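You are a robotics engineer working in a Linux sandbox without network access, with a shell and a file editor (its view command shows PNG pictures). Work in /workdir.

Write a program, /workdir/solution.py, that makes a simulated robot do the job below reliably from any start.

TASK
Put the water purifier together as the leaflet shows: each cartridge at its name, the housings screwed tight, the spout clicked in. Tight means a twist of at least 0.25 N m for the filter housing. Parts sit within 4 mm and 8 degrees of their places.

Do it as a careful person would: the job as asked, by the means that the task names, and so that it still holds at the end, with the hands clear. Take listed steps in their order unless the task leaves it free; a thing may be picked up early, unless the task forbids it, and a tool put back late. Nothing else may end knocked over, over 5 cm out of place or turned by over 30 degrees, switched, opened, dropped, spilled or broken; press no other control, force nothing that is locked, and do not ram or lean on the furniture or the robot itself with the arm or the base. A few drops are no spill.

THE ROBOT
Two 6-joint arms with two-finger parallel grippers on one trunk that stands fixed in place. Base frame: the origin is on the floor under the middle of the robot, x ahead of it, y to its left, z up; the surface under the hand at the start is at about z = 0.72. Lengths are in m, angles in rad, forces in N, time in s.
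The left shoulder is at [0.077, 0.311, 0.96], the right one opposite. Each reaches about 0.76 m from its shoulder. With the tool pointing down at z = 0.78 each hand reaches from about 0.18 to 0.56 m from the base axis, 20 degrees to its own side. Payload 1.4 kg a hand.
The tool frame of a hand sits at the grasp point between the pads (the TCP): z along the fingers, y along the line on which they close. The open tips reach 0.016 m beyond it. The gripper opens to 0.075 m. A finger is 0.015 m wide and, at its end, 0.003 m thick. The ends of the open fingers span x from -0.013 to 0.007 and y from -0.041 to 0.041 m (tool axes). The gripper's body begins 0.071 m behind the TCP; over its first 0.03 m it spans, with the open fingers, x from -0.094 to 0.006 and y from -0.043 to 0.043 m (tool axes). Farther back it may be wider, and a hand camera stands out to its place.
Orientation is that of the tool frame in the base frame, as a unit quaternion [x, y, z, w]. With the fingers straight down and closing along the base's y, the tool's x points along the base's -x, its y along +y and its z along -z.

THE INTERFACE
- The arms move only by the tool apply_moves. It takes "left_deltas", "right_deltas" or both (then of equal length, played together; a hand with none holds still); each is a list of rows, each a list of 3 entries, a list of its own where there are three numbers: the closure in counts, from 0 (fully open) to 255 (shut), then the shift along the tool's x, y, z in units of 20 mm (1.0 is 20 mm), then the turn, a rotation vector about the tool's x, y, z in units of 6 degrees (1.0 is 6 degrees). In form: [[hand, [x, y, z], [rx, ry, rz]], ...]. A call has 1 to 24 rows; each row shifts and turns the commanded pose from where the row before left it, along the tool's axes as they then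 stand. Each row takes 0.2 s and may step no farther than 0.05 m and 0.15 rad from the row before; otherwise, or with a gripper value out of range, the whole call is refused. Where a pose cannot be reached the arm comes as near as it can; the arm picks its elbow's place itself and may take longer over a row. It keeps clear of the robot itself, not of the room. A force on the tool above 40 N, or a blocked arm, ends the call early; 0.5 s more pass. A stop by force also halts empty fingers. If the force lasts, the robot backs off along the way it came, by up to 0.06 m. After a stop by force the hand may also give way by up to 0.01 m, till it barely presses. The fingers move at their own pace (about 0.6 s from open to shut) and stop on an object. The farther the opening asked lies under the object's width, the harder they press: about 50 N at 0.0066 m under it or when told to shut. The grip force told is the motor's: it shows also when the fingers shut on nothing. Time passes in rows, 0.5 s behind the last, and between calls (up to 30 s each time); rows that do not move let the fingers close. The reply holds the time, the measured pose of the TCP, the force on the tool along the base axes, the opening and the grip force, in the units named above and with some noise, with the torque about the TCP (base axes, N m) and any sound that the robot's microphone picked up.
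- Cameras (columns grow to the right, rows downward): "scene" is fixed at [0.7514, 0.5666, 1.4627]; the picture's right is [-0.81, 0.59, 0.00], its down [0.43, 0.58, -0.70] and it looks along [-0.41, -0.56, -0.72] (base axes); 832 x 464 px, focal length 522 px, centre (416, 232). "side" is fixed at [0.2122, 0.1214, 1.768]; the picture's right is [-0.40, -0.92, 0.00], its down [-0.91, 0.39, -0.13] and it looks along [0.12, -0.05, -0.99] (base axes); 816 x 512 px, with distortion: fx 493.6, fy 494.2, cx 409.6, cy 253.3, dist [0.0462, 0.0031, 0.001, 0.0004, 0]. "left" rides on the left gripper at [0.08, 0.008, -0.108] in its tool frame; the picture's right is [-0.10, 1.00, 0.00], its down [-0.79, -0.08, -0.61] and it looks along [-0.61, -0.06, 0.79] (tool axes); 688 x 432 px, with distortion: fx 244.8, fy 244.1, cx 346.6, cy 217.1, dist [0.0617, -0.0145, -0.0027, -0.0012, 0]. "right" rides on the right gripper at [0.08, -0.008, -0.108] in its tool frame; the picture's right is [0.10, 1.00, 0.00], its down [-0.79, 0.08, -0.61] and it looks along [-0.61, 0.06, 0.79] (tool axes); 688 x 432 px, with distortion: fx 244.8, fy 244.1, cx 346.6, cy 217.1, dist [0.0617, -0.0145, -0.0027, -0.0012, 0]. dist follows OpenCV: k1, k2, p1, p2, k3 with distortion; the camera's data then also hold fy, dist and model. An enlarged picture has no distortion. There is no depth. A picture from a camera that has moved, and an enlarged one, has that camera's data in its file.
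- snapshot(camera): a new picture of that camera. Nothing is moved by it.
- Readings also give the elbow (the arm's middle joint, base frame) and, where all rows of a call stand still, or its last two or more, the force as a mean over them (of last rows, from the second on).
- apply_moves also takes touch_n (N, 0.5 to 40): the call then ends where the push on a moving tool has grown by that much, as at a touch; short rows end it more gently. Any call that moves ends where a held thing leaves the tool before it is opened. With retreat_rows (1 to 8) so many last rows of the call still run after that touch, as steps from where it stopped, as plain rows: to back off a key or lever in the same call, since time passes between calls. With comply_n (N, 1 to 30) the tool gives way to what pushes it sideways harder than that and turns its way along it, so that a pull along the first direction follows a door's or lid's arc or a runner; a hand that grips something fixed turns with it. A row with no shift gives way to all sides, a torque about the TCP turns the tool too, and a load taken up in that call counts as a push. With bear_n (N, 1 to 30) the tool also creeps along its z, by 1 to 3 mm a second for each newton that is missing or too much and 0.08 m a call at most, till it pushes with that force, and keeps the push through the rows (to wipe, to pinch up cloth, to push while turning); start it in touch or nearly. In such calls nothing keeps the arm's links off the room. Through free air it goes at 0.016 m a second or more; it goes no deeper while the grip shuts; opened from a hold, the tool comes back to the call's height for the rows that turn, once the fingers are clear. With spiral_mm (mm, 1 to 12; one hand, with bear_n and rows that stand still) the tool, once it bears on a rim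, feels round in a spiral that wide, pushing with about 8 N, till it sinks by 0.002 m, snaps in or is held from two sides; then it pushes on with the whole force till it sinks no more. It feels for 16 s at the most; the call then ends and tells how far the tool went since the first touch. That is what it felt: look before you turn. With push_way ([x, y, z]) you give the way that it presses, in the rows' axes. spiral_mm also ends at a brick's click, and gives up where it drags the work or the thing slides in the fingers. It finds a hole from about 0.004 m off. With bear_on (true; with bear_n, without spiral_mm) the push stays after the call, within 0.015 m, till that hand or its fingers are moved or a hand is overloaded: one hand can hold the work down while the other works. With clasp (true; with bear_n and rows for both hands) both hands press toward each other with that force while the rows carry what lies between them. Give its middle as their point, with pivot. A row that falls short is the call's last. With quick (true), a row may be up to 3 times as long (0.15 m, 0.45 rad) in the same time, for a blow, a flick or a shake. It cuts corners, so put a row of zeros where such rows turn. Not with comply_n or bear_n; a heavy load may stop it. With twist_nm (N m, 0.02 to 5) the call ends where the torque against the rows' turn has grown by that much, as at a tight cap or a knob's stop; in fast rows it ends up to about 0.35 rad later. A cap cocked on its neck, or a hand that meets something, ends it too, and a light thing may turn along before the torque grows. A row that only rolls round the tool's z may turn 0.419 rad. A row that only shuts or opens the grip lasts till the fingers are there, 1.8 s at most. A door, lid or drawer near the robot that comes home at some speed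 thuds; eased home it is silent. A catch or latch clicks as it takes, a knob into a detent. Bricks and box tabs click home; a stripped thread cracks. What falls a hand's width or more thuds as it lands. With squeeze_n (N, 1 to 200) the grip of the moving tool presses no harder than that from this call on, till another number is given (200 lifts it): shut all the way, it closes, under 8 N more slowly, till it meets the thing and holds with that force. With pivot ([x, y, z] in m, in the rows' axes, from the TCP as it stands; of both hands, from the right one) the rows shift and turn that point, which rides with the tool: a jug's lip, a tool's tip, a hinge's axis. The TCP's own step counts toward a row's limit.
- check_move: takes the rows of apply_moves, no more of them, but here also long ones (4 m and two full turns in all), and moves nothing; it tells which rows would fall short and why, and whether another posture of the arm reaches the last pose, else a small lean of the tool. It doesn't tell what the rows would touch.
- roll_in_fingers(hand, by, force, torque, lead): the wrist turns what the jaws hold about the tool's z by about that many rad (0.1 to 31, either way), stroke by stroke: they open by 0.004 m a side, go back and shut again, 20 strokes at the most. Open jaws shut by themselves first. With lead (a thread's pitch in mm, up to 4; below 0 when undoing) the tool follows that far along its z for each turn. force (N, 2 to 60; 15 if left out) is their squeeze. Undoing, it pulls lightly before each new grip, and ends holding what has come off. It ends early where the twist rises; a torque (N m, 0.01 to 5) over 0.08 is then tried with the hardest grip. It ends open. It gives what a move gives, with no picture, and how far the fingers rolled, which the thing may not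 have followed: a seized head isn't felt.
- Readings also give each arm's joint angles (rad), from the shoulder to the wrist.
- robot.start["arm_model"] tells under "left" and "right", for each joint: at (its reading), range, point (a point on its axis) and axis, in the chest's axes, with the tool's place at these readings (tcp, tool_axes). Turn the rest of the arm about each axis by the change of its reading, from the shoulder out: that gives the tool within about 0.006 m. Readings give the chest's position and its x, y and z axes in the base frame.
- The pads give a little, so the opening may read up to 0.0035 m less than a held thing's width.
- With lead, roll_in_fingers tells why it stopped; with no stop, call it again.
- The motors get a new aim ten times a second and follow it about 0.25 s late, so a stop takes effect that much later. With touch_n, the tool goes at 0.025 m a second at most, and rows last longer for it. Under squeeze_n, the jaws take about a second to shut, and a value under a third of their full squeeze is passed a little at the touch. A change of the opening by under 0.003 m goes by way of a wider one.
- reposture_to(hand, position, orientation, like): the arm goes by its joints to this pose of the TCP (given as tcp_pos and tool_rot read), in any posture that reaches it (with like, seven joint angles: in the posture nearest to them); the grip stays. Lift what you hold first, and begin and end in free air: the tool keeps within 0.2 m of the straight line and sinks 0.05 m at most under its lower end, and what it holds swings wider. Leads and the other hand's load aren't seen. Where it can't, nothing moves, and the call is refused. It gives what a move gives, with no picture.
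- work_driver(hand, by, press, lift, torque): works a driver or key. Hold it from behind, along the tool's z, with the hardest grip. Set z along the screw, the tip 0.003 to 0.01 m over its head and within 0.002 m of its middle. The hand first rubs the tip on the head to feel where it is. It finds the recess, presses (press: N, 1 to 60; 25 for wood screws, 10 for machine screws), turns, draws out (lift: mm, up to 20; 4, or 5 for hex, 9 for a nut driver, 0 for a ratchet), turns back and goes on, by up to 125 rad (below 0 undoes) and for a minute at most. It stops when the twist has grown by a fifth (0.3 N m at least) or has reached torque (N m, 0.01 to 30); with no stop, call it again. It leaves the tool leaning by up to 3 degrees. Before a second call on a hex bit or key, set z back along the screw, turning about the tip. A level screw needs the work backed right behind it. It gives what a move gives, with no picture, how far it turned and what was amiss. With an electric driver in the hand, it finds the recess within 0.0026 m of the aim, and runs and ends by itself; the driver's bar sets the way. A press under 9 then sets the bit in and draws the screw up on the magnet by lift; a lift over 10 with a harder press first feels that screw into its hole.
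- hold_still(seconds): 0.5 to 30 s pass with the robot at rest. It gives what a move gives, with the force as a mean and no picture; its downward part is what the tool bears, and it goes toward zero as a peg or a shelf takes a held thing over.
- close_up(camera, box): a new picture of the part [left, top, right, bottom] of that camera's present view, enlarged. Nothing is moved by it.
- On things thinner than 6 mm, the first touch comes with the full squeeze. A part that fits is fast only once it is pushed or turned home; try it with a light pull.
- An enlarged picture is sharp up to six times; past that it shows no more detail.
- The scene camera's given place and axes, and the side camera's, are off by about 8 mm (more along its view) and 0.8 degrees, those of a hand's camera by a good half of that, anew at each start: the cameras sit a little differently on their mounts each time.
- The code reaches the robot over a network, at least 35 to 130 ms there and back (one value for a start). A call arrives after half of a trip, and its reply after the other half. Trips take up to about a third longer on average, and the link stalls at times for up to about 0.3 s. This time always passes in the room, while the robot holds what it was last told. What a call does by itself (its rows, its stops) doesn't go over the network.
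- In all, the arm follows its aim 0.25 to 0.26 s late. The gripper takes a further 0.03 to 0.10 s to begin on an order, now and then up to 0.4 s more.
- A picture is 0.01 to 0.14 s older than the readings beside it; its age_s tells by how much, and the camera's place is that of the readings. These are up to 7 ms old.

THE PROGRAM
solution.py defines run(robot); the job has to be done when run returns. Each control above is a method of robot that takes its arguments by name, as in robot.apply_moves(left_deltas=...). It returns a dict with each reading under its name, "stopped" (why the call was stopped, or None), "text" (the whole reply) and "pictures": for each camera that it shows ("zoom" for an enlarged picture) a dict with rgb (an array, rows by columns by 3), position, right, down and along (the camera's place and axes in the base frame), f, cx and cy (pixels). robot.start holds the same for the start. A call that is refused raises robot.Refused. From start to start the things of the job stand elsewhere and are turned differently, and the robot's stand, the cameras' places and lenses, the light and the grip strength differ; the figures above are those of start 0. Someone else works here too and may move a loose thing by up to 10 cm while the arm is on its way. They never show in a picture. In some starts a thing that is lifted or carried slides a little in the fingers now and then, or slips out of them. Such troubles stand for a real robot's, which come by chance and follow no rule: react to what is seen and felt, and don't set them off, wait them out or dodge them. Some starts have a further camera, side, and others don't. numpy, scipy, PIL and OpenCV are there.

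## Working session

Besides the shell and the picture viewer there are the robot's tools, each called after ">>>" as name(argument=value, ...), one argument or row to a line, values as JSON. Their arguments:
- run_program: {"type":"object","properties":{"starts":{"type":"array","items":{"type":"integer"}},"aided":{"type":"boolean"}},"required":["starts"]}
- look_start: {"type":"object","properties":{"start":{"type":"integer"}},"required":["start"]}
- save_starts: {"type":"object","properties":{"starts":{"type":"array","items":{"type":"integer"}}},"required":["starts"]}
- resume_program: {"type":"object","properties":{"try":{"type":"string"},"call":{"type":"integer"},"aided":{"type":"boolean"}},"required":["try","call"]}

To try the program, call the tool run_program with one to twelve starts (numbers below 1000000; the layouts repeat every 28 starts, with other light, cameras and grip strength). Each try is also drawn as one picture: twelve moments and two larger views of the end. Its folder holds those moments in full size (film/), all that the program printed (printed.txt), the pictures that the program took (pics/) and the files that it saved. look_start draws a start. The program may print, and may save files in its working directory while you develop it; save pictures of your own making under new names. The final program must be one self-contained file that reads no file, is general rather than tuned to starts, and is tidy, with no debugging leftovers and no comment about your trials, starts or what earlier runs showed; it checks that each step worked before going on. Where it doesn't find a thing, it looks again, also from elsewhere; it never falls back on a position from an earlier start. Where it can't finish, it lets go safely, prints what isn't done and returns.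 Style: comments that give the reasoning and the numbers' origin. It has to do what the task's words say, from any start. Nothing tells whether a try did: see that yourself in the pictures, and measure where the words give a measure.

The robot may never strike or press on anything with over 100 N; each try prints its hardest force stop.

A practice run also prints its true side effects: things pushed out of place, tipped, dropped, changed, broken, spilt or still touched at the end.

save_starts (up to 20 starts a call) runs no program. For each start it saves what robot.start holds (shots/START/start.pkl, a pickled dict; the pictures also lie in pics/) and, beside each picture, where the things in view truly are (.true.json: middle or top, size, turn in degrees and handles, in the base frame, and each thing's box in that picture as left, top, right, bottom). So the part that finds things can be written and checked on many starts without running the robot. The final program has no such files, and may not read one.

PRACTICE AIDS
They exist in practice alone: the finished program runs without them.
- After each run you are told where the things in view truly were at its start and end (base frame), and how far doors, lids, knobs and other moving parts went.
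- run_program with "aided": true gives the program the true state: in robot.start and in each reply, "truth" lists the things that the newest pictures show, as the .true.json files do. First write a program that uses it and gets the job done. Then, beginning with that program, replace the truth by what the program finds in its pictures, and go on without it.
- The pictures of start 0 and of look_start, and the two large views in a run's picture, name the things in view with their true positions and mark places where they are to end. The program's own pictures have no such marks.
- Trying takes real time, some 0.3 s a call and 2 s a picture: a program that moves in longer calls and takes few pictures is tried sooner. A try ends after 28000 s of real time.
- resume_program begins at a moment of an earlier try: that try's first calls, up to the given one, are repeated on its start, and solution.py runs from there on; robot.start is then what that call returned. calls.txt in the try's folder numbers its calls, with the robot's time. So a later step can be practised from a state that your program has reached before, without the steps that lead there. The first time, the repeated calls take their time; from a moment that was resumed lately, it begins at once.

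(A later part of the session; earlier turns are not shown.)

```bash
cd /workdir; cat src/20_shapes.py src/30_view.py
```

```text
# ---------------------------------------------------------------- shapes
# A shape lists the edges that an eye sees of it: points, tangents, outward normals, and the step
# in log RGB that is expected across the edge on the way out (zero: any step will do). Sizes were
# measured by fitting these models to enlarged pictures.

LIGHTER = unit([1, 1, 1])
ANY_STEP = np.zeros(3)


def circle(radius, height, spacing, centre=(0, 0)):
    count = int(np.clip(2 * math.pi * radius / spacing, 10, 72))
    angle = (np.arange(count) + 0.5) * 2 * math.pi / count
    out = np.stack([np.cos(angle), np.sin(angle), 0 * angle], 1)
    return np.array([*centre, height]) + radius * out, cross(Z, out), out


def line(start, end, normal, spacing):
    start, end = np.asarray(start, float), np.asarray(end, float)
    count = int(np.clip(length(end - start) / spacing, 1, 40))
    points = start + np.outer((np.arange(count) + 0.5) / count, end - start)
    return points, np.tile(unit(end - start), (count, 1)), np.tile(normal, (count, 1))


def joined(parts):
    """parts: (points, tangents, normals), colour step, and which of the points count."""
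    rows = [np.hstack([*edge, np.tile(step, (len(edge[0]), 1))])[keep] for edge, step, keep in parts]
    return np.split(np.vstack(rows), 4, axis=1)


ALL = slice(None)


def pierces(eye, points, solids, near, far, bore=0.0):
    """Whether the sight lines meet a tube (radius, bottom, top) on the z axis, between the shares
    near and far of the way to the points."""
    ray = points - eye
    rise = np.where(np.abs(ray[:, 2]) < 1e-9, 1e-9, ray[:, 2])
    closest = -(ray[:, :2] @ eye[:2]) / ((ray[:, :2] ** 2).sum(1) + 1e-12)

    def off_axis(share):
        return np.hypot(*(eye[:2] + share[:, None] * ray[:, :2]).T)

    hit = np.zeros(len(points), bool)
    for radius, bottom, top in solids:
        a, b = (bottom - eye[2]) / rise, (top - eye[2]) / rise
        first, last = np.maximum(np.minimum(a, b), near), np.minimum(np.maximum(a, b), far)
        meets = (first < last) & (off_axis(np.clip(closest, first, last)) < radius)
        hit |= meets & (np.maximum(off_axis(first), off_axis(last)) > bore) if bore else meets
    return hit


def flanks(eye, radius, bottom, top, spacing):
    """The two straight lines in the outline of a cylinder."""
    away = math.hypot(eye[0], eye[1])
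    outs = [about_z(heading(eye) + way * math.acos(radius / away))[:, 0] for way in (-1, 1) if away > radius]
    return [line(out * radius + Z * bottom, out * radius + Z * top, out, spacing) for out in outs]


def rim(eye, spacing, radius, height, chamfer, up, outward=1):
    """A cylinder's rim, and the part of it over which the sight line grazes."""
    points, tangents, out = circle(radius, height, spacing)
    out = out * outward
    sideways, endways = ((eye - points) * out).sum(1), (eye[2] - height) * up
    normals = unit(out * abs(endways) + Z * up * np.abs(sideways)[:, None])
    steep = (np.abs(sideways) < abs(endways))[:, None]
    return (points - chamfer * np.where(steep, Z * up, out), tangents, normals), sideways * endways < 0


def block(frame, half_x, half_y, bottom, top, radius=0.0):
    """An obstacle: a prism on the frame's z axis over an oblong that is widened by the radius."""
    return frame, (half_x, half_y, bottom, top, radius)


class Lathe:
    """A stack of cylinders (radius, bottom, top) with chamfered rims; z = 0 is its foot.

    outline is the colour step across its outline; marks are circles (radius, height) drawn on it.
    plain is the share of its edge points at which a good fit finds an edge.
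    """

    bore, plain = 0.0, 0.85

    def __init__(self, solids, chamfers, outline, marks=()):
        self.solids, self.chamfers, self.outline, self.marks = solids, chamfers, outline, marks
        self.radius, self.height = max(solid[0] for solid in solids), solids[-1][2]
        self.middle, self.reach = Z * self.height / 2, math.hypot(self.radius, self.height / 2)

    def blocks(self, at):
        return [block(at, 0, 0, bottom, top, radius) for radius, bottom, top in self.solids]

    def distance(self, eye):
        return length(eye - self.middle)

    def screens(self, at):
        """What hides other things in a picture."""
        return [(at, self.solids, self.bore)]

    def balls(self):
        inset = min(0.6 * self.radius, self.height / 2)
        heights = np.linspace(inset, self.height - inset, math.ceil(self.height / self.radius))
        return np.array([[0, 0, z, self.radius] for z in heights])

    def stance(self, tilt, yaw, floor):
        """Its pose at rest on a floor, with the axis tilted towards the heading yaw and the middle over the origin."""
        rot = about_z(yaw) @ about_y(tilt)
        lowest = min(z * math.cos(tilt) - radius * math.sin(tilt) for radius, *ends in self.solids for z in ends)
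        return pose(rot, Z * (floor - lowest) - rot @ self.middle * [1, 1, 0])

    def probes(self):
        """Points well inside it, and points just outside."""
        inside, outside = [], [[-0.012 * Z, (self.height + 0.012) * Z]]
        for z in np.linspace(0.005, self.height - 0.005, 4):
            radius = next(radius for radius, bottom, top in self.solids if z <= top)
            inside.append(circle(0.6 * radius, z, 1)[0][::3])
            outside.append(circle(radius + 0.011, z, 1)[0][::2])
        return np.vstack(inside), np.vstack(outside)

    def edges(self, eye, spacing):
        parts = []
        for (radius, bottom, top), chamfer in zip(self.solids, self.chamfers):
            found = [rim(eye, spacing, radius, height, chamfer, up) for height, up in ((bottom, -1), (top, 1))
                     if (radius, height) not in self.marks]
            if top - bottom > 0.005:
                found += [(edge, True) for edge in flanks(eye, radius, bottom + 0.001, top - 0.001, spacing)]
            for edge, grazed in found:
                clear = ~pierces(eye, edge[0] + 0.0012 * edge[2], self.solids, 0, 9)
                parts.append((edge, self.outline, grazed & clear))
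        for radius, height in self.marks:
            edge = circle(radius, height, spacing)
            off = 0.0003 * edge[2] + Z * 0.0003 * np.sign(height - self.middle[2])
            parts.append((edge, ANY_STEP, ~pierces(eye, edge[0] + off, self.solids, 0, 1)))
        return joined(parts)


class Hoop(Lathe):
    """A seal ring: its bore is part of its outline."""

    def __init__(self, bore, *arguments):
        super().__init__(*arguments)
        self.bore = bore

    def balls(self):
        return np.column_stack([circle(self.bore - 0.003, self.height / 2, 1)[0], [0.008] * 10])

    def probes(self):
        return (circle((self.bore + self.radius) / 2, self.height / 2, 0.01)[0],
                np.vstack([circle(radius, self.height / 2, 1)[0] for radius in (0.012, 0.04)]))

    def edges(self, eye, spacing):
        rims = [rim(eye, spacing, radius, height, self.chamfers[0], up, outward)
                for radius, outward in ((self.radius, 1), (self.bore, -1))
                for height, up in ((0, -1), (self.height, 1))]
        return joined([(edge, self.outline, grazed) for edge, grazed in rims])


class Spout(Lathe):
    """Stem and sleeve on the z axis, and a tube that arches over towards -y. Only its edges
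    between the heights low and high are fitted."""

    tube, arch, shank, tail, plain = 0.004, 0.028, 0.169, 0.012, 0.75

    def __init__(self, low=-1.0, high=1.0):
        super().__init__([(0.005, 0, 0.018), (0.009, 0.018, 0.048)], [0.0005, 0.001], ANY_STEP)
        self.height, self.middle, self.reach = self.shank + self.arch + self.tube, Z * 0.12, 0.12
        self.low, self.high = low, high

    def blocks(self, at):
        return super().blocks(at) + [
            block(at, 0, 0, 0, self.shank, self.tube),
            block(at @ pose(at=-Y * self.arch), 0, self.arch, self.shank - self.tail, self.height, self.tube)]

    def balls(self):
        points = np.vstack([np.outer(np.arange(0.005, 0.05, 0.012), Z), next(self.centre_line(0.012))])
        return np.column_stack([points, [self.radius] * len(points)])

    def probes(self):
        shank = np.outer(np.arange(0.03, self.shank, 0.012), Z)
        return shank, np.vstack([circle(0.016, z, 1)[0][::2] for z in shank[::2, 2]])

    def centre_line(self, spacing):
        """Points and tangents of the tube."""
        angle = np.arange(0, math.pi, max(spacing, 0.002) / self.arch)
        out = np.stack([0 * angle, np.cos(angle), np.sin(angle)], 1)
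        top, end = Z * self.shank, Z * self.shank - Y * 2 * self.arch
        pieces = [line(Z * (self.solids[-1][2] + 0.004), top, X, spacing)[:2],
                  (top + self.arch * (out - Y), cross(X, out)), line(end, end - Z * self.tail, X, spacing)[:2]]
        return map(np.vstack, zip(*pieces))

    def edges(self, eye, spacing):
        points, tangents = self.centre_line(spacing)
        sight = eye - points
        out = unit(cross(tangents, sight))
        # Where the tube runs along the line of sight it has no clear outline.
        across = np.abs((unit(sight) * tangents).sum(1)) < 0.97
        tube = joined([((points + way * self.tube * out, tangents, way * out), ANY_STEP, across) for way in (-1, 1)])
        columns = [np.vstack(pair) for pair in zip(super().edges(eye, spacing), tube)]
        return [column[(columns[0][:, 2] > self.low) & (columns[0][:, 2] < self.high)] for column in columns]


class StoredSpout(Spout):
    """The spout as it comes: its stem in a square block, sagging towards the arch."""

    half_width, deep, sag = 0.02, 0.019, 0.023

    def __init__(self):
        super().__init__(low=0.02)

    def stance(self, tilt, yaw, floor):
        return upright(0, 0, TABLE + 0.013, yaw) @ pose(about_x(self.sag))

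    def blocks(self, at):
        return super().blocks(at) + [block(at, self.half_width, self.half_width, -0.005, self.deep)]

    def edges(self, eye, spacing):
        sides = []
        for rot in about_x(-self.sag) @ about_z(np.arange(4) * math.pi / 2):
            ends = [rot @ [self.half_width, way * 0.9 * self.half_width, self.deep] for way in (-1, 1)]
            edge = line(*ends, rot[:, 0], spacing * 0.6)
            sides.append((edge, ANY_STEP, ~pierces(eye, edge[0], self.solids + [(self.tube, 0, self.shank)], 0, 1)))
        return [np.vstack(pair) for pair in zip(super().edges(eye, spacing), joined(sides))]


class Base:
    """Origin in the middle of the footprint, x towards the spout's socket, the labels at -y."""

    half_length, half_width, corner, bevel, top = 0.1397, 0.0547, 0.0186, 0.0029, 0.03
    necks = [(-0.098, 0.008), (-0.014, 0.008), (0.07, 0.008)]
    neck_radius, neck_bore, neck_chamfer, neck_top, neck_floor = 0.02352, 0.01935, 0.001, 0.044, 0.0311
    peg_radius, peg_top = 0.005, 0.05
    socket, socket_radius, socket_bore, socket_top = (0.1219, 0.032), 0.0095, 0.00607, 0.0499
    squares, square_half = [(-0.04495, -0.03995), (0.03905, -0.03995)], (0.0052, 0.00683)
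    middle, reach, plain = Z * top, 0.15, 0.85
    to_wood = unit([0.5, -0.1, -0.85])

    def distance(self, eye):
        return 1.4 * abs(eye[2] - self.top)

    def screens(self, at):
        posts = [(centre, self.neck_radius, self.neck_top) for centre in self.necks]
        posts.append((self.socket, self.socket_radius, self.socket_top))
        return [(at @ upright(*centre, 0), [(radius, self.top, top)], 0) for centre, radius, top in posts]

    def blocks(self, at):
        slab = block(at, self.half_length - self.corner, self.half_width - self.corner, 0, self.top, self.corner)
        return [slab] + [block(where, 0, 0, low, high, radius) for where, [(radius, low, high)], _ in self.screens(at)]

    def neck_edges(self, eye, spacing):
        """Edges of a neck at the origin. Its chamfer and inner parts count only in a close view."""
        close = spacing < 0.0012
        lighter = ANY_STEP if close else LIGHTER
        points, tangents, out = circle(self.neck_bore + self.neck_chamfer, self.neck_top, spacing)
        slope = self.neck_chamfer * (out + Z)
        shown = (unit(eye - points) * (Z - out)).sum(1) * self.neck_chamfer / spacing
        wide = shown > 0.6
        parts = [(circle(self.neck_radius, self.neck_top, spacing), -lighter, ALL),
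                 ((points - slope * ((shown > 0) & ~wide)[:, None] / 2, tangents, out), lighter, ALL),
                 ((points - slope, tangents, out), ANY_STEP, wide)]
        if close:
            wall, peg = [(self.neck_radius, 0, self.neck_top)], [(self.peg_radius + 0.0005, 0, self.peg_top)]
            floor = circle(self.neck_bore, self.neck_floor, spacing)
            parts.append((floor, ANY_STEP, ~pierces(eye, floor[0] - 0.0005 * floor[2], wall, 0, 1, self.neck_bore)
                          & ~pierces(eye, floor[0], peg, 0, 1)))
            parts += [(edge, ANY_STEP, ~pierces(eye, edge[0], wall, 0, 1, self.neck_bore))
                      for edge in flanks(eye, self.peg_radius, self.neck_floor + 0.003, self.peg_top - 0.003, spacing)]
            parts += [(edge, ANY_STEP, ALL)
                      for edge in flanks(eye, self.neck_radius, self.top + 0.003, self.neck_top - 0.001, spacing)]
        return parts

    def edges(self, eye, spacing):
        parts = []
        for centre in np.column_stack([self.necks, np.zeros(3)]):
            for (points, *ways), step, keep in self.neck_edges(eye - centre, spacing):
                parts.append(((points + centre, *ways), step, keep))
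        for radius in (self.socket_radius, self.socket_bore):
            parts.append((circle(radius, self.socket_top, spacing / 2, self.socket), ANY_STEP, ALL))
        for (x, y), way in itertools.product(self.squares, (-1, 1)):
            middle, wide, deep = np.array([x, y, self.top]), X * self.square_half[0], Y * self.square_half[1]
            for out, along in ((wide * way, deep * 0.8), (deep * way, wide * 0.8)):
                parts.append((line(middle + out - along, middle + out + along, unit(out), spacing / 2), LIGHTER, ALL))
        # The far sides of the top show against the table; the near ones fade into the wall.
        long, wide = self.half_length - self.corner, self.half_width - self.corner
        points, tangents, out = circle(self.corner, 0, spacing)
        border = [(points + np.sign(out) * [long, wide, 0], tangents, out)]
        for way in (-1, 1):
            border.append(line([-long, way * self.half_width, 0], [long, way * self.half_width, 0], way * Y, spacing))
            border.append(line([way * self.half_length, -wide, 0], [way * self.half_length, wide, 0], way * X, spacing))
        for points, tangents, out in border:
            core = points - out * self.bevel + Z * (self.top - self.bevel)
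            sideways, above = ((eye - core) * out).sum(1), eye[2] - self.top
            normals = unit(out * above - Z * sideways[:, None])
            parts.append(((core + self.bevel * normals, tangents, normals), self.to_wood, sideways < 0))
        return joined(parts)


class Leaflet:
    """An A3 sheet that leans back on a stand; origin in the middle of its lower edge, y to the back."""

    sheet, radius = pose(about_x(-0.468)), 0.2

    def blocks(self, at):
        return [block(at @ self.sheet @ pose(at=Y * 0.04), 0.21, 0.04, -0.02, 0.302, 0.004)]

    def probes(self):
        """The drawings of its two rows of panels; its blank lower strip and the table beside it."""
        drawings = [[x + dx, 0, z] for x in (-0.152, -0.051, 0.051, 0.152) for dx in (-0.025, 0, 0.025)
                    for z in (0.055, 0.08, 0.19)]
        blank = [[x, 0, z] for x in (-0.235, 0.235) for z in (0.03, 0.055, 0.08)] + [
            [x, 0, z] for x in (-0.03, 0.07, 0.13, 0.17) for z in (0.022, 0.115)]
        return carry(self.sheet, drawings), np.vstack([carry(self.sheet, blank), line([-0.2, -0.02, 0], [0.2, -0.02, 0], Z, 0.04)[0]])


class Fingers:
    """Both fingers in the tool frame; y counts outwards from a finger's pad."""

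    outer = np.array([[0.006, 0.002, 0.0145], [0.006, 0.007, -0.0123], [0.0061, 0.0224, -0.0488]])
    inner = np.array([[-0.0023, -0.0002, 0.0156], [-0.0122, -0.0004, 0.0069], [-0.0428, 0.0013, -0.0287]])
    end = np.array([[0.005, 0.0003, 0.0154], [0.005, 0.0013, 0.0154]])
    root = np.array([[0.006, 0.0245, -0.062], [0.006, 0.0245, -0.072], [-0.03, 0.024, -0.08], [-0.08, 0.002, -0.062]])
    middle = np.zeros(3)

    def __init__(self, opening):
        self.opening = opening

    def distance(self, eye):
        return length(eye)

    def placed(self, points, way):
        return (points + Y * self.opening / 2) * [1, way, 1]

    def edges(self, eye, spacing):
        parts = []
        for way in (-1, 1):
            for points, normal in ((self.outer, Y * way), (self.inner, -X - Y * way), (self.end, Z)):
                points = self.placed(points, way)
                for start, end in zip(points, points[1:]):
                    dense = spacing if normal is not Z else 0.0003
                    parts.append((line(start, end, unit(normal), dense), LIGHTER, ALL))
        return joined(parts)

    def outlines(self):
        """Polygons that cover the hand as its camera sees it."""
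        polygon = np.vstack([self.end, self.outer, self.root, self.inner[::-1]])
        body = np.array([[0.006, -0.05, -0.058], [0.006, 0.05, -0.058], [0.006, 0.05, -0.13], [0.006, -0.05, -0.13]])
        return [self.placed(polygon, -1), self.placed(polygon, 1), body]


BASE, LEAFLET = Base(), Leaflet()
RING = Hoop(0.02415, [(0.0277, 0, 0.005)], [0.00075], unit([-1, 1, 0]))
PLUG = Lathe([(0.005, 0, 0.011), (0.014, 0.011, 0.0142), (0.00735, 0.0142, 0.0274)], [0.0007, 0.0003, 0.0013], unit([-1, -1, 2]))
HOUSING = Lathe([(0.027, 0, 0.0154), (0.0258, 0.0154, 0.1159), (0.0255, 0.1159, 0.1283), (0.0223, 0.1283, 0.132)],
                [0.0002, 0, 0, 0], unit([1, 0, -1]),
                [(0.027, 0.0154), (0.0255, 0.1159), (0.0255, 0.1283), (0.0223, 0.132)])
SPOUT, STORED_SPOUT, SPOUT_FOOT = Spout(), StoredSpout(), Spout(high=0.11)


def cartridge(outline, cap=0.01794, body=0.0174, deep=0.0059, bore=0.0064):
    """Its end caps are glossy and mirror the room, so no colour step is expected at their rims."""
    marks = [(cap, 0), (cap, deep), (cap, 0.1 - deep), (cap, 0.1), (bore, 0), (bore, 0.1)]
    return Lathe([(cap, 0, deep), (body, deep, 0.1 - deep), (cap, 0.1 - deep, 0.1)], [0] * 3, outline, marks)


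CARTRIDGES = {"sediment": cartridge(ANY_STEP), "carbon": cartridge(LIGHTER),
              "mineral": cartridge(unit([1, -1, 0]))}


# ---------------------------------------------------------------- fitting shapes to pictures

# In log RGB an edge's step does not depend on the brightness or the colour of the light.
LOG = np.log(np.arange(256, dtype=np.float32) + 12)


def sample(image, pixels):
    """Bilinear samples at an (n, m, 2) array of pixels."""
    pixels = np.asarray(pixels, np.float32)
    return cv2.remap(image, pixels[..., 0], pixels[..., 1], cv2.INTER_LINEAR, borderMode=cv2.BORDER_REPLICATE)


def expected_part(changes, steps):
    """The part of each change in colour that goes the expected way, or its size if any way will do."""
    ones = np.ones(3, np.float32)
    return np.where(steps.any(-1), (changes * np.float32(steps)) @ ones, np.sqrt((changes * changes) @ ones))


class Sighting:
    """A shape's pose in a camera frame, and how firmly the edges hold it there.

    For another pose, root @ difference(other, pose) + offset is the misfit in standard deviations.
    support is the share of the shape's visible edge points that found an edge; count their number.
    """

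    def __init__(self, found, root, offset, support, count):
        self.pose, self.root, self.offset, self.support, self.count = found, root, offset, support, count

    def misfit(self, other):
        return self.root @ difference(other, self.pose) + self.offset


class View:
    """One picture of a hand camera."""

    def __init__(self, arm, picture):
        self.arm, self.q, self.opening = arm, arm.q, arm.opening
        rough = np.array([picture["right"], picture["down"], picture["along"]]).T
        left, _, right = np.linalg.svd(rough)
        self.mount = inverse(forward(arm.side, self.q)[0]) @ pose(left @ right, picture["position"])
        self.f, self.centre = picture["f"], np.array([picture["cx"], picture["cy"]]) - 0.5
        self.rgb = np.ascontiguousarray(picture["rgb"], np.uint8)
        self.size = np.array(self.rgb.shape[1::-1])
        self.hidden, self.classes, self.edges, self.sightings, self.play = None, None, {}, [], np.zeros(6)

    def forget(self):
        """Free the picture; the sightings stay."""
        self.rgb = self.hidden = self.classes = self.edges = None

    def pixels(self, points):
        return self.centre + self.f * points[..., :2] / np.maximum(points[..., 2:], 1e-3)

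    def blurred(self, width, rows=ALL, columns=ALL):
        return cv2.GaussianBlur(cv2.LUT(self.rgb[rows, columns], LOG), (0, 0), width)

    def probe(self, spots, width):
        """Log colours at an (n, m, 2) array of pixels, blurring only the part of the picture they span."""
        flat = spots.reshape(-1, 2)
        low = np.clip(flat.min(0) - 3 * width - 1, 0, self.size - 2).astype(int)
        high = np.clip(flat.max(0) + 3 * width + 2, low + 2, self.size).astype(int)
        return sample(self.blurred(max(width, 0.7), slice(low[1], high[1]), slice(low[0], high[0])), spots - low)

    def hide_hand(self, tool, margin):
        """Mask the gripper, given the tool's pose in the camera frame and a margin in m."""
        mask = np.zeros(self.rgb.shape[:2], np.uint8)
        for polygon in Fingers(self.opening).outlines():
            corners = np.clip(self.pixels(carry(tool, polygon)), -9000, 9000).round().astype(np.int32)
            cv2.fillPoly(mask, [corners], 1)
            cv2.polylines(mask, [corners], True, 1, int(2 * margin * self.f / length(tool[:3, 3])) + 3)
        self.hidden = mask > 0

    def shows(self, pixels, masked=True):
        inside = ((pixels > 3) & (pixels < self.size - 4)).all(-1)
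        if not masked:
            return inside
        at = np.clip(pixels.round(), 0, self.size - 1).astype(int)
        return inside & ~self.hidden[at[..., 1], at[..., 0]]

    def outline(self, shape, at, blockers, thin=1):
        """The shape's visible edge points: own coordinates, pixels, picture normals, colour steps."""
        eye = inverse(at)[:3, 3]
        # An outline hardly changes while the eye moves by a fiftieth of its distance.
        if shape not in self.edges or length(eye - self.edges[shape][0]) > 0.02 * shape.distance(eye):
            self.edges[shape] = eye, shape.edges(eye, 4 * shape.distance(eye) / self.f)
        own, tangents, normals, steps = (column[::thin] for column in self.edges[shape][1])
        points = carry(at, own)
        pixels = self.pixels(points)
        along = unit(self.pixels(points + 1e-4 * tangents @ at[:3, :3].T) - pixels)
        out = self.pixels(points + 1e-4 * normals @ at[:3, :3].T) - pixels
        across = np.stack([along[:, 1], -along[:, 0]], 1)
        across *= np.where((across * out).sum(1) < 0, -1, 1)[:, None]
        keep = self.shows(pixels, not isinstance(shape, Fingers)) & (points[:, 2] > 0.02)
        for where, solids, bore in blockers:
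            back, margin = inverse(where), 0.0003 if bore else 0.0012
            keep &= ~pierces(back[:3, 3], carry(back, points), [(r + margin, a, b) for r, a, b in solids], 0, 0.99,
                             max(bore - margin, 0))
        return own[keep], pixels[keep], across[keep], steps[keep]

    def profiles(self, pixels, across, steps, reach, pitch, blur):
        """Offsets along the normals, the slope of the expected kind there, and where it peaks."""
        offsets = np.arange(-reach - pitch, reach + 1.01 * pitch, pitch)
        along = np.stack([-across[:, 1], across[:, 0]], 1)[:, None]
        spots = pixels[:, None] + offsets[:, None] * across[:, None]
        profile = sum(np.split(self.probe(np.vstack([spots + k * along for k in (-1.2, 0, 1.2)]), blur), 3)) / 3
        slope = (profile[:, 2:] - profile[:, :-2]) / (2 * pitch)
        score = expected_part(slope, steps[:, None])
        peak = np.zeros(score.shape, bool)
        # Grain alone gives slopes of up to about 0.01 a pixel.
        peak[:, 1:-1] = (score[:, 1:-1] >= score[:, 2:]) & (score[:, 1:-1] > np.maximum(score[:, :-2], 0.012))
        return offsets[1:-1], score, peak

    def find_edges(self, pixels, across, steps, reach):
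        """Offset along each normal to the best edge of the expected kind, and whether there is one."""
        pitch = max(0.5, reach / 10)
        offsets, score, peak = self.profiles(pixels, across, steps, reach, pitch, reach / 7)
        merit = peak * np.sqrt(np.clip(score, 0, 0.25)) * np.exp(-(offsets / reach) ** 2)
        best, row = np.clip(merit.argmax(1), 1, len(offsets) - 2), np.arange(len(pixels))
        before, top, after = score[row, best - 1], score[row, best], score[row, best + 1]
        vertex = np.clip(0.5 * (before - after) / np.minimum(before - 2 * top + after, -1e-9), -1, 1)
        return offsets[best] + pitch * vertex, merit.max(1) > 0

    def vote(self, shape, at, reach, blockers=()):
        """Shift the shape by up to reach (m), also in depth, to where most of its points have an edge.

        Faint edges count like strong ones, which tells the right one among close parallel edges.
        """
        own, pixels, across, steps = self.outline(shape, at, blockers)
        if len(own) < 8:
            return at
        points = carry(at, own)
        middle = points.mean(0)
        wide = reach * self.f / middle[2]
        ticks = np.linspace(-reach, reach, 1 + 2 * min(10, math.ceil(wide / 1.3)))
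        grid = np.stack(np.meshgrid(ticks, ticks, np.linspace(-reach, reach, 5)), -1).reshape(-1, 3)
        shifts = grid[np.hypot(grid[:, 0], grid[:, 1]) <= reach] @ np.array([X, Y, unit(middle)])
        offsets, score, peak = self.profiles(pixels, across, steps, wide + 4, 0.5, 0.7)
        votes = cv2.GaussianBlur(peak * np.minimum(score / 0.04, 1), (9, 1), 2.0)
        index = np.clip((shifts @ self.pull(points, across).T - offsets[0]) * 2 + 0.5, 0, len(offsets) - 1)
        scores = votes[np.arange(len(own)), index.astype(int)].sum(1) * (1 - 0.1 * (shifts ** 2).sum(1) / reach ** 2)
        return shifted(at, shifts[scores.argmax()])

    def pull(self, points, across):
        """Pixels that edge points go along their normals for each metre that they are shifted."""
        return np.column_stack([across, -(across * points[:, :2]).sum(1) / points[:, 2]]) * self.f / points[:, 2:]

    def slide(self, shape, at, reach, blockers=(), steps_out=8):
        """Shift the shape across the picture, by up to reach (m), to where its edges fit best.

        Returns the pose and a score between -1 and 1.
        """
        _, pixels, across, steps = self.outline(shape, at, blockers, 2)
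        if len(pixels) < 8:
            return at, 0.0
        depth = carry(at, shape.middle)[2]
        pitch = max(1.0, reach * self.f / depth / steps_out)
        ticks = np.arange(-steps_out, steps_out + 1) * pitch
        shifts = np.stack(np.meshgrid(ticks, ticks), -1).reshape(-1, 2)
        shifts = shifts[np.hypot(*shifts.T) <= reach * self.f / depth + 1]
        spots, gap = np.float32(pixels + shifts[:, None]), np.float32(across * max(1.2, pitch))
        rise = np.subtract(*np.split(self.probe(np.vstack([spots + gap, spots - gap]), 0.7 * pitch), 2))
        scores = np.clip(expected_part(rise, steps) / 0.15, -1, 1).mean(1)
        best = scores.argmax()
        return shifted(at, np.append(shifts[best] * depth / self.f, 0)), float(scores[best])

    def fit(self, shape, guess, spread, blockers=(), reaches=(4, 3, 2, 2)):
        """Fit the shape's pose in the camera frame. spread: 6 x 6 covariance of the guess."""
        at, prior = guess, np.zeros((7, 7))
        # A seventh unknown is how far blur and sharpening push all edges outwards (pixels).
        prior[:6, :6], prior[6, 6], swell = np.linalg.inv(spread), 1 / 0.3 ** 2, 0.0
        for reach in reaches:
            own, pixels, across, steps = self.outline(shape, at, blockers)
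            if len(own) < 8:
                return None
            offsets, found = self.find_edges(pixels, across, steps, reach)
            targets = pixels + offsets[:, None] * across
            # Neighbouring edge points err alike, so many of them tell little more than 25 do.
            noise = 0.35 * math.sqrt(max(1.0, found.sum() / 25))
            for width in (reach / 2, reach / 4, reach / 4):
                points = carry(at, own)
                errors = ((self.pixels(points) - targets) * across).sum(1) + swell
                pull = self.pull(points, across)
                effect = np.column_stack([cross(points - at[:3, 3], pull), pull, np.ones(len(own))])
                weighted = effect * (found / (1 + (errors / width) ** 2) / noise ** 2)[:, None]
                information, slope = weighted.T @ effect, weighted.T @ errors
                step = -np.linalg.solve(information + prior, slope + prior @ np.append(difference(at, guess), swell))
                at, swell, slope = nudged(at, step[:6]), swell + step[6], slope + information @ step
        link = information[:6, 6] / (information[6, 6] + prior[6, 6])
        slope = slope[:6] - link * (slope[6] + prior[6, 6] * swell)
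        values, vectors = np.linalg.eigh(information[:6, :6] - np.outer(link, information[6, :6]))
        roots = np.sqrt(np.maximum(values, 1e-3))
        good = found & (np.abs(errors) < np.maximum(1.0, 0.00022 * self.f / points[:, 2]))
        return Sighting(at, roots[:, None] * vectors.T, vectors.T @ slope / roots, good.mean(), int(good.sum()))
```

```bash
cd /workdir; cat src/40_map.py src/50_find.py src/60_room.py
```

```text
# ---------------------------------------------------------------- self-calibration
# The hands truly lie some degrees from where the motors say. That is explained to about 0.7 mm by
# these unknowns of each arm, which are fitted together with the poses of all that is seen.

OFFSETS, SAG, MOUNT, CAMERA = slice(0, 6), slice(6, 12), slice(12, 18), slice(18, 24)
ERROR_SPREAD = np.array([0.04] * 6                              # zero points of the joints
                        + [1e-6, 0.003, 0.003, 0.01, 0.01, 1e-6]  # sag of the gears, rad per N m
                        + [0.01] * 3 + [0.007] * 3               # pose of the shoulder
                        + [0.006] * 3 + [0.005] * 3)             # pose of the camera on the hand
# What is left differs from picture to picture: play in the joints (rad).
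PLAY = np.array([0.0015, 0.0015, 0.0015, 0.002, 0.002, 0.002])


def gravity_torque(side, q):
    """From rough link masses (kg); the fitted sag makes up for their error."""
    tool, origins, axes = forward(side, q)
    centres = np.concatenate([(origins[..., 1:5, :] + origins[..., 2:6, :]) / 2, carry(tool, [[-0.04, 0, -0.11]])], -2)
    masses = np.array([1.2, 1.0, 0.45, 0.4, 0.6]) * (np.arange(1, 6) >= np.arange(6)[:, None])
    levers = masses @ centres - masses.sum(1)[:, None] * origins
    return (cross(levers, -9.81 * Z) * axes).sum(-1)


def lever_effect(lever):
    """How a step about one point (turn, shift) shows as a step about a point that far from it."""
    effect = np.eye(6)
    effect[3:, :3] = cross(lever, np.eye(3))
    return effect


def both(rot):
    return np.kron(np.eye(2), rot)


class Landmark:
    """A thing for as long as it stays put. spread: of its first guess, turn and shift in the room."""

    def __init__(self, guess, spread):
        self.pose, self.guess, self.root = guess, guess, np.linalg.cholesky(np.linalg.inv(spread)).T
        self.spread = spread


class Map:
    """Errors of the arms and poses of the things, by least squares over all sightings."""

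    def __init__(self):
        self.errors = {side: np.zeros(24) for side in SIDE.values()}
        self.spread = {side: np.diag(ERROR_SPREAD ** 2) for side in SIDE.values()}
        self.play = {side: np.zeros(6) for side in SIDE.values()}
        self.views, self.fingers, self.cameras = [], {}, {}

    def mount(self, side):
        step = self.errors[side][MOUNT]
        return nudged(pose(at=shoulder(side)), step) @ pose(at=-shoulder(side))

    def true_joints(self, side, q, play):
        errors = self.errors[side]
        return q + errors[OFFSETS] + errors[SAG] * gravity_torque(side, q) + play

    def tool(self, side, q, play=None):
        """True pose of the tool at these readings; the newest picture tells the joints' play."""
        play = self.play[side] if play is None else play
        return self.mount(side) @ forward(side, self.true_joints(side, q, play))[0]

    def joints(self, side, tool):
        """The readings at which the tool truly has this pose."""
        true = backward(side, inverse(self.mount(side)) @ tool)
        rough = true - self.errors[side][OFFSETS]
        return rough + true - self.true_joints(side, rough, self.play[side])

    def on_hand(self, view):
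        """Pose of the view's camera in the tool frame."""
        return nudged(view.mount, self.errors[view.arm.side][CAMERA])

    def camera(self, view):
        if view not in self.cameras:
            self.cameras[view] = self.tool(view.arm.side, view.q, view.play) @ self.on_hand(view)
        return self.cameras[view]

    def camera_effect(self, view, play):
        """The camera's pose, and its step (about its own place) for each error and for play."""
        side = view.arm.side
        mount, on_hand = self.mount(side), self.on_hand(view)
        true = self.true_joints(side, view.q, play)
        tool = forward(side, true)[0]
        camera = mount @ tool @ on_hand
        joints = both(mount[:3, :3]) @ jacobian(side, true, (tool @ on_hand)[:3, 3])
        effect = np.hstack([joints, joints * gravity_torque(side, view.q),
                            lever_effect(camera[:3, 3] - carry(mount, shoulder(side))), both((mount @ tool)[:3, :3])])
        return camera, effect, joints * PLAY

    def expect(self, view, at, spread):
        """Pose and covariance in the view's camera frame of what has this pose in the room."""
        camera, effect, play = self.camera_effect(view, view.play)
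        own = play @ play.T
        if not view.sightings:
            own = own + effect @ self.spread[view.arm.side] @ effect.T
        lever, into = lever_effect(at[:3, 3] - camera[:3, 3]), both(camera[:3, :3].T)
        return inverse(camera) @ at, into @ (lever @ own @ lever.T + spread) @ into.T

    def add(self, view, landmark, sighting):
        if view not in self.views:
            self.views.append(view)
        view.sightings.append((landmark, sighting))

    def equations(self, view, columns, width):
        """Misfits of a view's sightings, their slopes, and the slopes for the view's own play."""
        camera, effect, play = self.camera_effect(view, view.play)
        back, into, first = inverse(camera), both(camera[:3, :3].T), columns[view.arm.side]
        blocks = []
        for landmark, sighting in view.sightings:
            misfit = sighting.misfit(back @ landmark.pose)
            direct = sighting.root @ into
            moved = -direct @ lever_effect(landmark.pose[:3, 3] - camera[:3, 3])
            slopes = np.zeros((6, width))
            slopes[:, first:first + 24] = moved @ effect
            slopes[:, columns[landmark]:columns[landmark] + 6] = direct
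            blocks.append(np.column_stack([misfit - moved @ play @ (view.play / PLAY), moved @ play, slopes]))
        block = np.vstack(blocks)
        return block[:, 0], block[:, 1:7], block[:, 7:]

    def solve(self, rounds=1):
        landmarks = list(dict.fromkeys(mark for view in self.views for mark, _ in view.sightings))
        columns = {1: 0, -1: 24, **{mark: 48 + 6 * k for k, mark in enumerate(landmarks)}}
        width = 48 + 6 * len(landmarks)
        for _ in range(rounds):
            known, pull = np.zeros((width, width)), np.zeros(width)
            priors = [(columns[side], np.diag(1 / ERROR_SPREAD), errors / ERROR_SPREAD)
                      for side, errors in self.errors.items()]
            priors += [(columns[mark], mark.root, mark.root @ difference(mark.pose, mark.guess)) for mark in landmarks]
            for side, (view, sighting) in self.fingers.items():
                on_hand = self.on_hand(view)
                slopes = -sighting.root @ both(on_hand[:3, :3].T) @ lever_effect(-on_hand[:3, 3])
                priors.append((columns[side] + CAMERA.start, slopes, sighting.misfit(inverse(on_hand))))
            for first, slopes, misfit in priors:
                span = slice(first, first + slopes.shape[1])
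                known[span, span] += slopes.T @ slopes
                pull[span] += slopes.T @ misfit
            blocks = []
            for view in self.views:
                misfit, play, slopes = self.equations(view, columns, width)
                used = np.flatnonzero(slopes.any(0))
                blocks.append((misfit, play, slopes[:, used], used, np.ones(len(misfit))))
            # Reweighting keeps a false fit, or a thing that was moved meanwhile, from bending the rest.
            for _ in range(3):
                total, push, gains = known.copy(), pull.copy(), []
                for misfit, play, slopes, used, weights in blocks:
                    gain = np.linalg.solve(play.T * weights @ play + np.eye(6), play.T * weights)
                    firm = np.diag(weights) - (weights[:, None] * play) @ gain
                    total[np.ix_(used, used)] += slopes.T @ firm @ slopes
                    push[used] += slopes.T @ firm @ misfit
                    gains.append(gain)
                step = -np.linalg.solve(total, push)
                for view, gain, (misfit, play, slopes, used, weights) in zip(self.views, gains, blocks):
                    left = misfit + slopes @ step[used]
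                    slack = -gain @ left
                    view.play = slack * PLAY
                    view.misfits = np.linalg.norm((left + play @ slack).reshape(-1, 6), axis=1)
                    weights[:] = np.repeat(1 / (1 + (view.misfits / 5) ** 2), 6)
            for side in self.errors:
                self.errors[side] += step[columns[side]:columns[side] + 24]
            for mark in landmarks:
                mark.pose = nudged(mark.pose, step[columns[mark]:columns[mark] + 6])
        # Only errors relative to what was seen matter, so hold the best known landmark fixed.
        most = max(landmarks, key=lambda mark: total[columns[mark] + 3, columns[mark] + 3])
        total[np.arange(6) + columns[most], np.arange(6) + columns[most]] *= 100
        spread = np.linalg.inv(total)
        for side in self.errors:
            self.spread[side] = spread[columns[side]:columns[side] + 24, columns[side]:columns[side] + 24]
        for mark in landmarks:
            mark.spread = spread[columns[mark]:columns[mark] + 6, columns[mark]:columns[mark] + 6]
        for view in self.views:
            self.play[view.arm.side] = view.play
        self.cameras.clear()


# ---------------------------------------------------------------- finding things

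def spread_of(turns, shifts):
    return np.diag(np.concatenate([np.ones(3) * turns, np.ones(3) * shifts]) ** 2)


class Grid:
    """The part of the table that the arms can reach, as a raster with x down the rows."""

    def __init__(self, pitch):
        self.pitch = pitch
        self.x, self.y = np.meshgrid(np.arange(0.16, 0.82, pitch), np.arange(-0.72, 0.72, pitch), indexing="ij")

    def warp(self, view, camera, image, height):
        """The picture as it would lie on a level plane, and where that plane is in view."""
        points = carry(inverse(camera), np.stack([self.x, self.y, np.full_like(self.x, height)], -1))
        pixels = view.pixels(points)
        return sample(image, pixels), view.shows(pixels) & (points[..., 2] > 0.05)

    def box(self, half_length, half_width, yaw, reach):
        ticks = np.arange(-math.ceil(reach / self.pitch), math.ceil(reach / self.pitch) + 1) * self.pitch
        x, y = np.meshgrid(ticks, ticks, indexing="ij")
        along, across = x * math.cos(yaw) + y * math.sin(yaw), y * math.cos(yaw) - x * math.sin(yaw)
        return ((abs(along) <= half_length) & (abs(across) <= half_width)).astype(np.float32)

    def peaks(self, scores, count, apart):
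        """Best (score, layer, x, y) of a stack of score maps."""
        best, layer = scores.max(0), scores.argmax(0)
        for _ in range(count):
            at = np.unravel_index(best.argmax(), best.shape)
            yield float(best[at]), layer[at], self.x[at], self.y[at]
            best[np.hypot(self.x - self.x[at], self.y - self.y[at]) < apart] = -9


def wood_colour(view, camera):
    """The table top fills most of the middle of the work space."""
    grid = Grid(0.012)
    colours, seen = grid.warp(view, camera, view.rgb, TABLE)
    seen &= (abs(grid.x - 0.4) < 0.2) & (abs(grid.y) < 0.5)
    colours = LOG[colours[seen] if seen.sum() > 50 else view.rgb[~view.hidden]]
    # Boards, shadows and parts are darker than the wood; of the rest the base is the bluer part.
    colours = colours[colours[:, 0] >= np.percentile(colours[:, 0], 45)]
    tint = colours[:, 2] - colours[:, 0]
    return np.median(colours[tint <= np.percentile(tint, 60)], 0)


def search_base(view, camera, fitted=()):
    """Find the base with the camera's pose known only to some degrees: a white oblong on wood,
    confirmed by the edges of its necks and labels. Returns a sighting or None."""
    def screens(at):
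        return [screen for part in fitted for screen in part.shape.screens(at @ part.seat)]

    grid = Grid(0.008)
    colours, seen = grid.warp(view, camera, view.blurred(2) - wood_colour(view, camera), TABLE + BASE.top)
    white = np.minimum((colours[..., 2] - colours[..., 0] - 0.1) / 0.08, (colours[..., 1] + 0.3) / 0.15)
    white = (np.clip(white, -1, 1) * seen).astype(np.float32)
    yaws, scores = np.arange(0, math.pi, math.pi / 18), []
    for yaw in yaws:
        inside = grid.box(0.135, 0.05, yaw, 0.19)
        around = grid.box(0.175, 0.09, yaw, 0.19) - grid.box(0.15, 0.065, yaw, 0.19)
        kernel = inside / inside.sum() - around / around.sum()
        scores.append(cv2.filter2D(white, -1, kernel, borderType=cv2.BORDER_CONSTANT))
    back = inverse(camera)
    for score, layer, x, y in grid.peaks(np.array(scores), 3, 0.06):
        if score < (0.3 if fitted else 0.5):
            break
        tried = []
        for twist, scale in itertools.product(np.add.outer([0, math.pi], [-0.11, 0, 0.11]).ravel(), (0.94, 1, 1.06)):
            at = back @ upright(x, y, TABLE, yaws[layer] + twist)
            tried.append(view.slide(BASE, shifted(at, at[:3, 3] * (scale - 1)), 0.035, screens(at), 14))
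        fits = [view.fit(BASE, at, spread_of(0.08, 0.03), screens(at), (12, 9, 7, 5, 4, 2.5, 2))
                for at, _ in sorted(tried, key=lambda one: -one[1])[:3]]
        fits = [fit for fit in fits if fit and fit.support > 0.82 and fit.count > 90]
        if fits:
            return max(fits, key=lambda fit: fit.count)
    return None


def soft(value, start, end):
    return np.clip((value - start) / (end - start), 0, 1)


def colour_classes(view, camera):
    """How much each pixel of the halved picture looks like each kind of thing (0 to 255), from its
    log colour against the wood's. "clear" tells which pixels count at all."""
    def halved(image):
        return cv2.resize(image, None, fx=0.5, fy=0.5, interpolation=cv2.INTER_AREA)

    image = view.blurred(0.7)
    red, green, blue = cv2.split(halved(image) - wood_colour(view, camera))
    cold, tint = blue - red, green - (red + blue) / 2
    verdant = soft(tint, 0.12, 0.25) * soft(cold, -0.1, 0.15)
    # Chrome has no colour of its own, but an upright tube of it is streaked from top to bottom.
    slope_x, slope_y = (cv2.Sobel(image[..., 1], -1, *order) / 8 for order in ((1, 0), (0, 1)))
    x, y = np.meshgrid(*(np.float32(np.arange(size) - centre) / view.f for size, centre in zip(view.size, view.centre)))
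    up = camera[2, :3].tolist()
    up_x, up_y = up[0] - x * up[2], up[1] - y * up[2]
    streaks = (abs(slope_x * up_y - slope_y * up_x) - 2.5 * abs(slope_x * up_x + slope_y * up_y)) / (np.hypot(up_x, up_y) + 1e-6)
    classes = {
        "red": cv2.dilate(soft(tint, -0.1, -0.2) * soft(cold, -0.1, -0.3), np.ones((2, 2), np.uint8)),
        "yellow": soft(tint, 0.08, 0.18) * soft(cold, -0.3, -0.55),
        "green": verdant,
        "black": soft(green, -0.75, -1.1) * soft(cold, -0.15, 0) * soft(cold, 0.85, 0.6) * (1 - verdant),
        "blue": soft(cold, 0.25, 0.45) * soft(green, -0.1, -0.35) * (1 - verdant),
        "white": soft(cold, 0.04, 0.14) * soft(cold, 0.7, 0.5) * soft(green, -0.9, -0.6) * soft(abs(tint), 0.15, 0.1),
        "chrome": soft(halved(cv2.GaussianBlur(np.clip(streaks, -0.03, 0.12), (0, 0), 2.5)), 0.003, 0.03),
        "ink": soft(halved(cv2.dilate(np.hypot(slope_x, slope_y), np.ones((5, 5), np.uint8))), 0.03, 0.08),
        "wood": soft(abs(tint), 0.14, 0.08) * soft(cold, 0.3, 0.15) * soft(cold, -0.45, -0.3) * soft(green, -0.8, -0.6),
        "clear": 1}
    # Sight lines that hardly fall pass over the whole table and tell nothing.
    clear = halved(np.float32((x * up[0] + y * up[1] + up[2] < -0.2) & ~view.hidden))
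    return {name: np.uint8(255 * share * clear) for name, share in classes.items()}


class Votes:
    """For each point over the table, the share of the views in which it has a colour. Only where
    a thing of that colour truly is do all views agree."""

    def __init__(self, views, cameras):
        self.grid, self.levels, self.views = Grid(0.004), {}, []
        for view, camera in zip(views, cameras):
            view.classes = view.classes or colour_classes(view, camera)
            lens = np.array([[view.f, 0, view.centre[0] - 0.5], [0, view.f, view.centre[1] - 0.5], [0, 0, 2]])
            self.views.append((lens @ inverse(camera)[:3], view.classes))

    def total(self, colour, height):
        grid = self.grid
        plane = np.array([[0, grid.pitch, grid.x[0, 0]], [grid.pitch, 0, grid.y[0, 0]], [0, 0, height], [0, 0, 1]])
        total = np.zeros(grid.x.shape, np.uint16)
        for projection, classes in self.views:
            total += cv2.warpPerspective(classes[colour], projection @ plane, grid.x.shape[::-1],
                                         flags=cv2.INTER_LINEAR | cv2.WARP_INVERSE_MAP)
        return total

    def level(self, colour, height):
        """A point that is in few views starts with most of a view against it."""
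        height = round(height / 0.004) * 0.004
        if ("clear", height) not in self.levels:
            self.levels["clear", height] = self.total("clear", height) + np.float32(200)
        if (colour, height) not in self.levels:
            self.levels = {key: level for key, level in self.levels.items() if key[0] in ("clear", colour)}
            self.levels[colour, height] = self.total(colour, height) / self.levels["clear", height]
        return self.levels[colour, height]

    def mean(self, colour, points):
        """Mean vote of a set of points, for each place on the grid that their x and y count from."""
        total = np.zeros(self.grid.x.shape, np.float32)
        for x, y, z in points:
            source, target = zip(*[(slice(max(by, 0), size + min(by, 0)), slice(max(-by, 0), size + min(-by, 0)))
                                   for by, size in zip((round(x / self.grid.pitch), round(y / self.grid.pitch)), total.shape)])
            total[target] += self.level(colour, z)[source]
        return total / len(points)

    def candidates(self, shape, colour, stances, count):
        """The best (score, pose) of a part: its colour inside it and none just outside."""
        inside, outside = shape.probes()
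        scores = [self.mean(colour, carry(at, inside)) - 0.7 * self.mean(colour, [
            point for point in carry(at, outside) if point[2] > TABLE - 0.003]) for at in stances]
        peaks = self.grid.peaks(np.array(scores), count, shape.radius + 0.008)
        return [(score, shifted(stances[layer], [x, y, 0])) for score, layer, x, y in peaks]

    def bare_table(self):
        """For each place on the grid, the distance to the nearest thing that is not bare table top."""
        bare = (self.level("wood", TABLE) > 0.4) & (self.level("ink", TABLE) < 0.3)
        bare = cv2.medianBlur(np.pad(bare, 1).astype(np.uint8), 3)
        return cv2.distanceTransform(bare, cv2.DIST_L2, 5)[1:-1, 1:-1] * self.grid.pitch
# ---------------------------------------------------------------- keeping clear
# The arm and what it holds are balls (x, y, z, radius); the room is made of blocks.

# y is how far a finger's outer face lies from its pad.
FINGER_BALLS = np.array([[0.002, 0.003, 0.0115, 0.0042], [-0.002, 0.004, 0.004, 0.008], [-0.005, 0.007, -0.008, 0.011],
                         [-0.006, 0.014, -0.026, 0.012], [-0.025, 0.012, -0.026, 0.012], [-0.008, 0.028, -0.05, 0.016],
                         [-0.035, 0.028, -0.05, 0.016], [-0.066, 0.03, -0.064, 0.022]])
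BODY_BALLS = np.array([[x, y * way, z, radius] for way in (-1, 1) for x, y, z, radius in (
    (-0.018, 0.022, -0.09, 0.026), (-0.07, 0.022, -0.09, 0.026), (-0.044, 0.032, -0.112, 0.034))]
    + [[-0.044, 0, -0.166, 0.038], [0.04, 0, -0.125, 0.022], [0.083, 0, -0.113, 0.024]])
TIPS = slice(0, 6)

# The robot's own platform and shoulders, as check_move shows them.
TRUNK = [block(upright(0, 0, 0), 0.15, 0.4, 0.5, 0.858), block(upright(0, 0, 0), 0.05, 0.1, 0.5, 1.6)] + [
    block(upright(0.06, 0.3 * side, 0), 0, 0, 0.5, 1.01, 0.05) for side in SIDE.values()]


def hand_balls(opening):
    fingers = FINGER_BALLS.copy()
    fingers[:, 1] += opening / 2 - fingers[:, 3]
    return np.vstack([np.stack([fingers, fingers * [1, -1, 1, 1]], 1).reshape(-1, 4), BODY_BALLS])


def moved_balls(frame, balls):
    return np.column_stack([carry(frame, balls[:, :3]), balls[:, 3]])


def arm_balls(chart, side, q, on_tool):
    """Centres and radii of the balls on the tool, then of the forearm, for a stack of joint readings."""
    tool, origins, _ = forward(side, q + chart.errors[side][OFFSETS])
    elbow, cuff = origins[..., 2:3, :], origins[..., 3:4, :]
    forearm = cuff + np.linspace(0, 0.8, 5)[:, None] * (elbow - cuff)
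    centres = np.concatenate([carry(chart.tool(side, q), on_tool[:, :3]), carry(chart.mount(side), forearm)], -2)
    return centres, np.append(on_tool[:, 3], [0.04] * 5)


def gaps(centres, radii, blocks, most=0.05):
    """Distance of each ball from the nearest block, up to most."""
    points = centres.reshape(-1, 3)
    least = np.full(len(points), most + np.max(radii))
    low, high = points.min(0) - least[0], points.max(0) + least[0]
    for frame, (half_x, half_y, bottom, top, radius) in blocks:
        middle = carry(frame, Z * (bottom + top) / 2)
        extent = np.abs(frame[:3, :3]) @ [half_x + radius, half_y + radius, (top - bottom) / 2]
        if (middle + extent > low).all() and (middle - extent < high).all():
            x, y, z = np.abs((points - middle) @ frame[:3, :3]).T
            out = np.hypot(np.maximum(x - half_x, 0), np.maximum(y - half_y, 0)) - radius
            over = z - (top - bottom) / 2
            apart = np.where((out > 0) & (over > 0), np.hypot(out, over), np.maximum(out, over))
            least = np.minimum(least, apart)
    return np.minimum(least.reshape(centres.shape[:-1]) - radii, most)


def find_way(clearance, start, goal, margin=0.022):
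    """Joint vectors that lead from start to goal with the margin kept, except close to both ends.

    Searches a random road map, and checks a road only when it lies on the shortest way.
    """
    levers = np.array([0.4, 0.4, 0.35, 0.25, 0.2, 0.08])
    ends = np.array([start, goal])
    at_ends = clearance(ends) - 0.003

    def clear(q):
        away = np.linalg.norm((q[:, None] - ends) * levers, axis=2)
        return clearance(q) > np.minimum(margin, (at_ends + 0.15 * away).min(1))

    def passable(a, b):
        return clear(np.linspace(a, b, 3 + int(length((b - a) * levers) / 0.015))).all()

    if passable(start, goal):
        return [goal]
    dice = np.random.default_rng(0)
    for count, scatter in ((120, 0.2), (300, 0.4)):
        share = np.clip(dice.uniform(-0.4, 1.4, (count, 1)), 0, 1)
        # Leaning the shoulder back raises the hand, which is where the room is.
        nodes = start + share * (goal - start) + dice.normal(0, scatter, (count, 6)) - [0, 0.2, 0, 0, 0, 0]
        nodes = np.clip(nodes, LOW + 0.08, HIGH - 0.08)
        nodes = np.vstack([ends, nodes[clear(nodes)]])
        apart = np.linalg.norm((nodes[:, None] - nodes) * levers, axis=2)
        queue, reached = [(apart[0, k] + apart[k, 1], apart[0, k], k, [0]) for k in range(2, len(nodes))], {0}
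        heapq.heapify(queue)
        for _ in range(8 * count):
            if not queue:
                break
            _, gone, node, before = heapq.heappop(queue)
            if node in reached or not passable(nodes[before[-1]], nodes[node]):
                continue
            if passable(nodes[node], goal):
                return list(nodes[before[1:] + [node, 1]])
            reached.add(node)
            for k in np.argsort(apart[node] + apart[1] + 9 * np.isin(np.arange(len(nodes)), [1, *reached]))[:25]:
                # Each further corner counts as 5 cm of way.
                further = gone + apart[node, k] + 0.05
                heapq.heappush(queue, (further + apart[k, 1], further, k, before + [node]))
    raise Trouble("no clear way for the arm")
```

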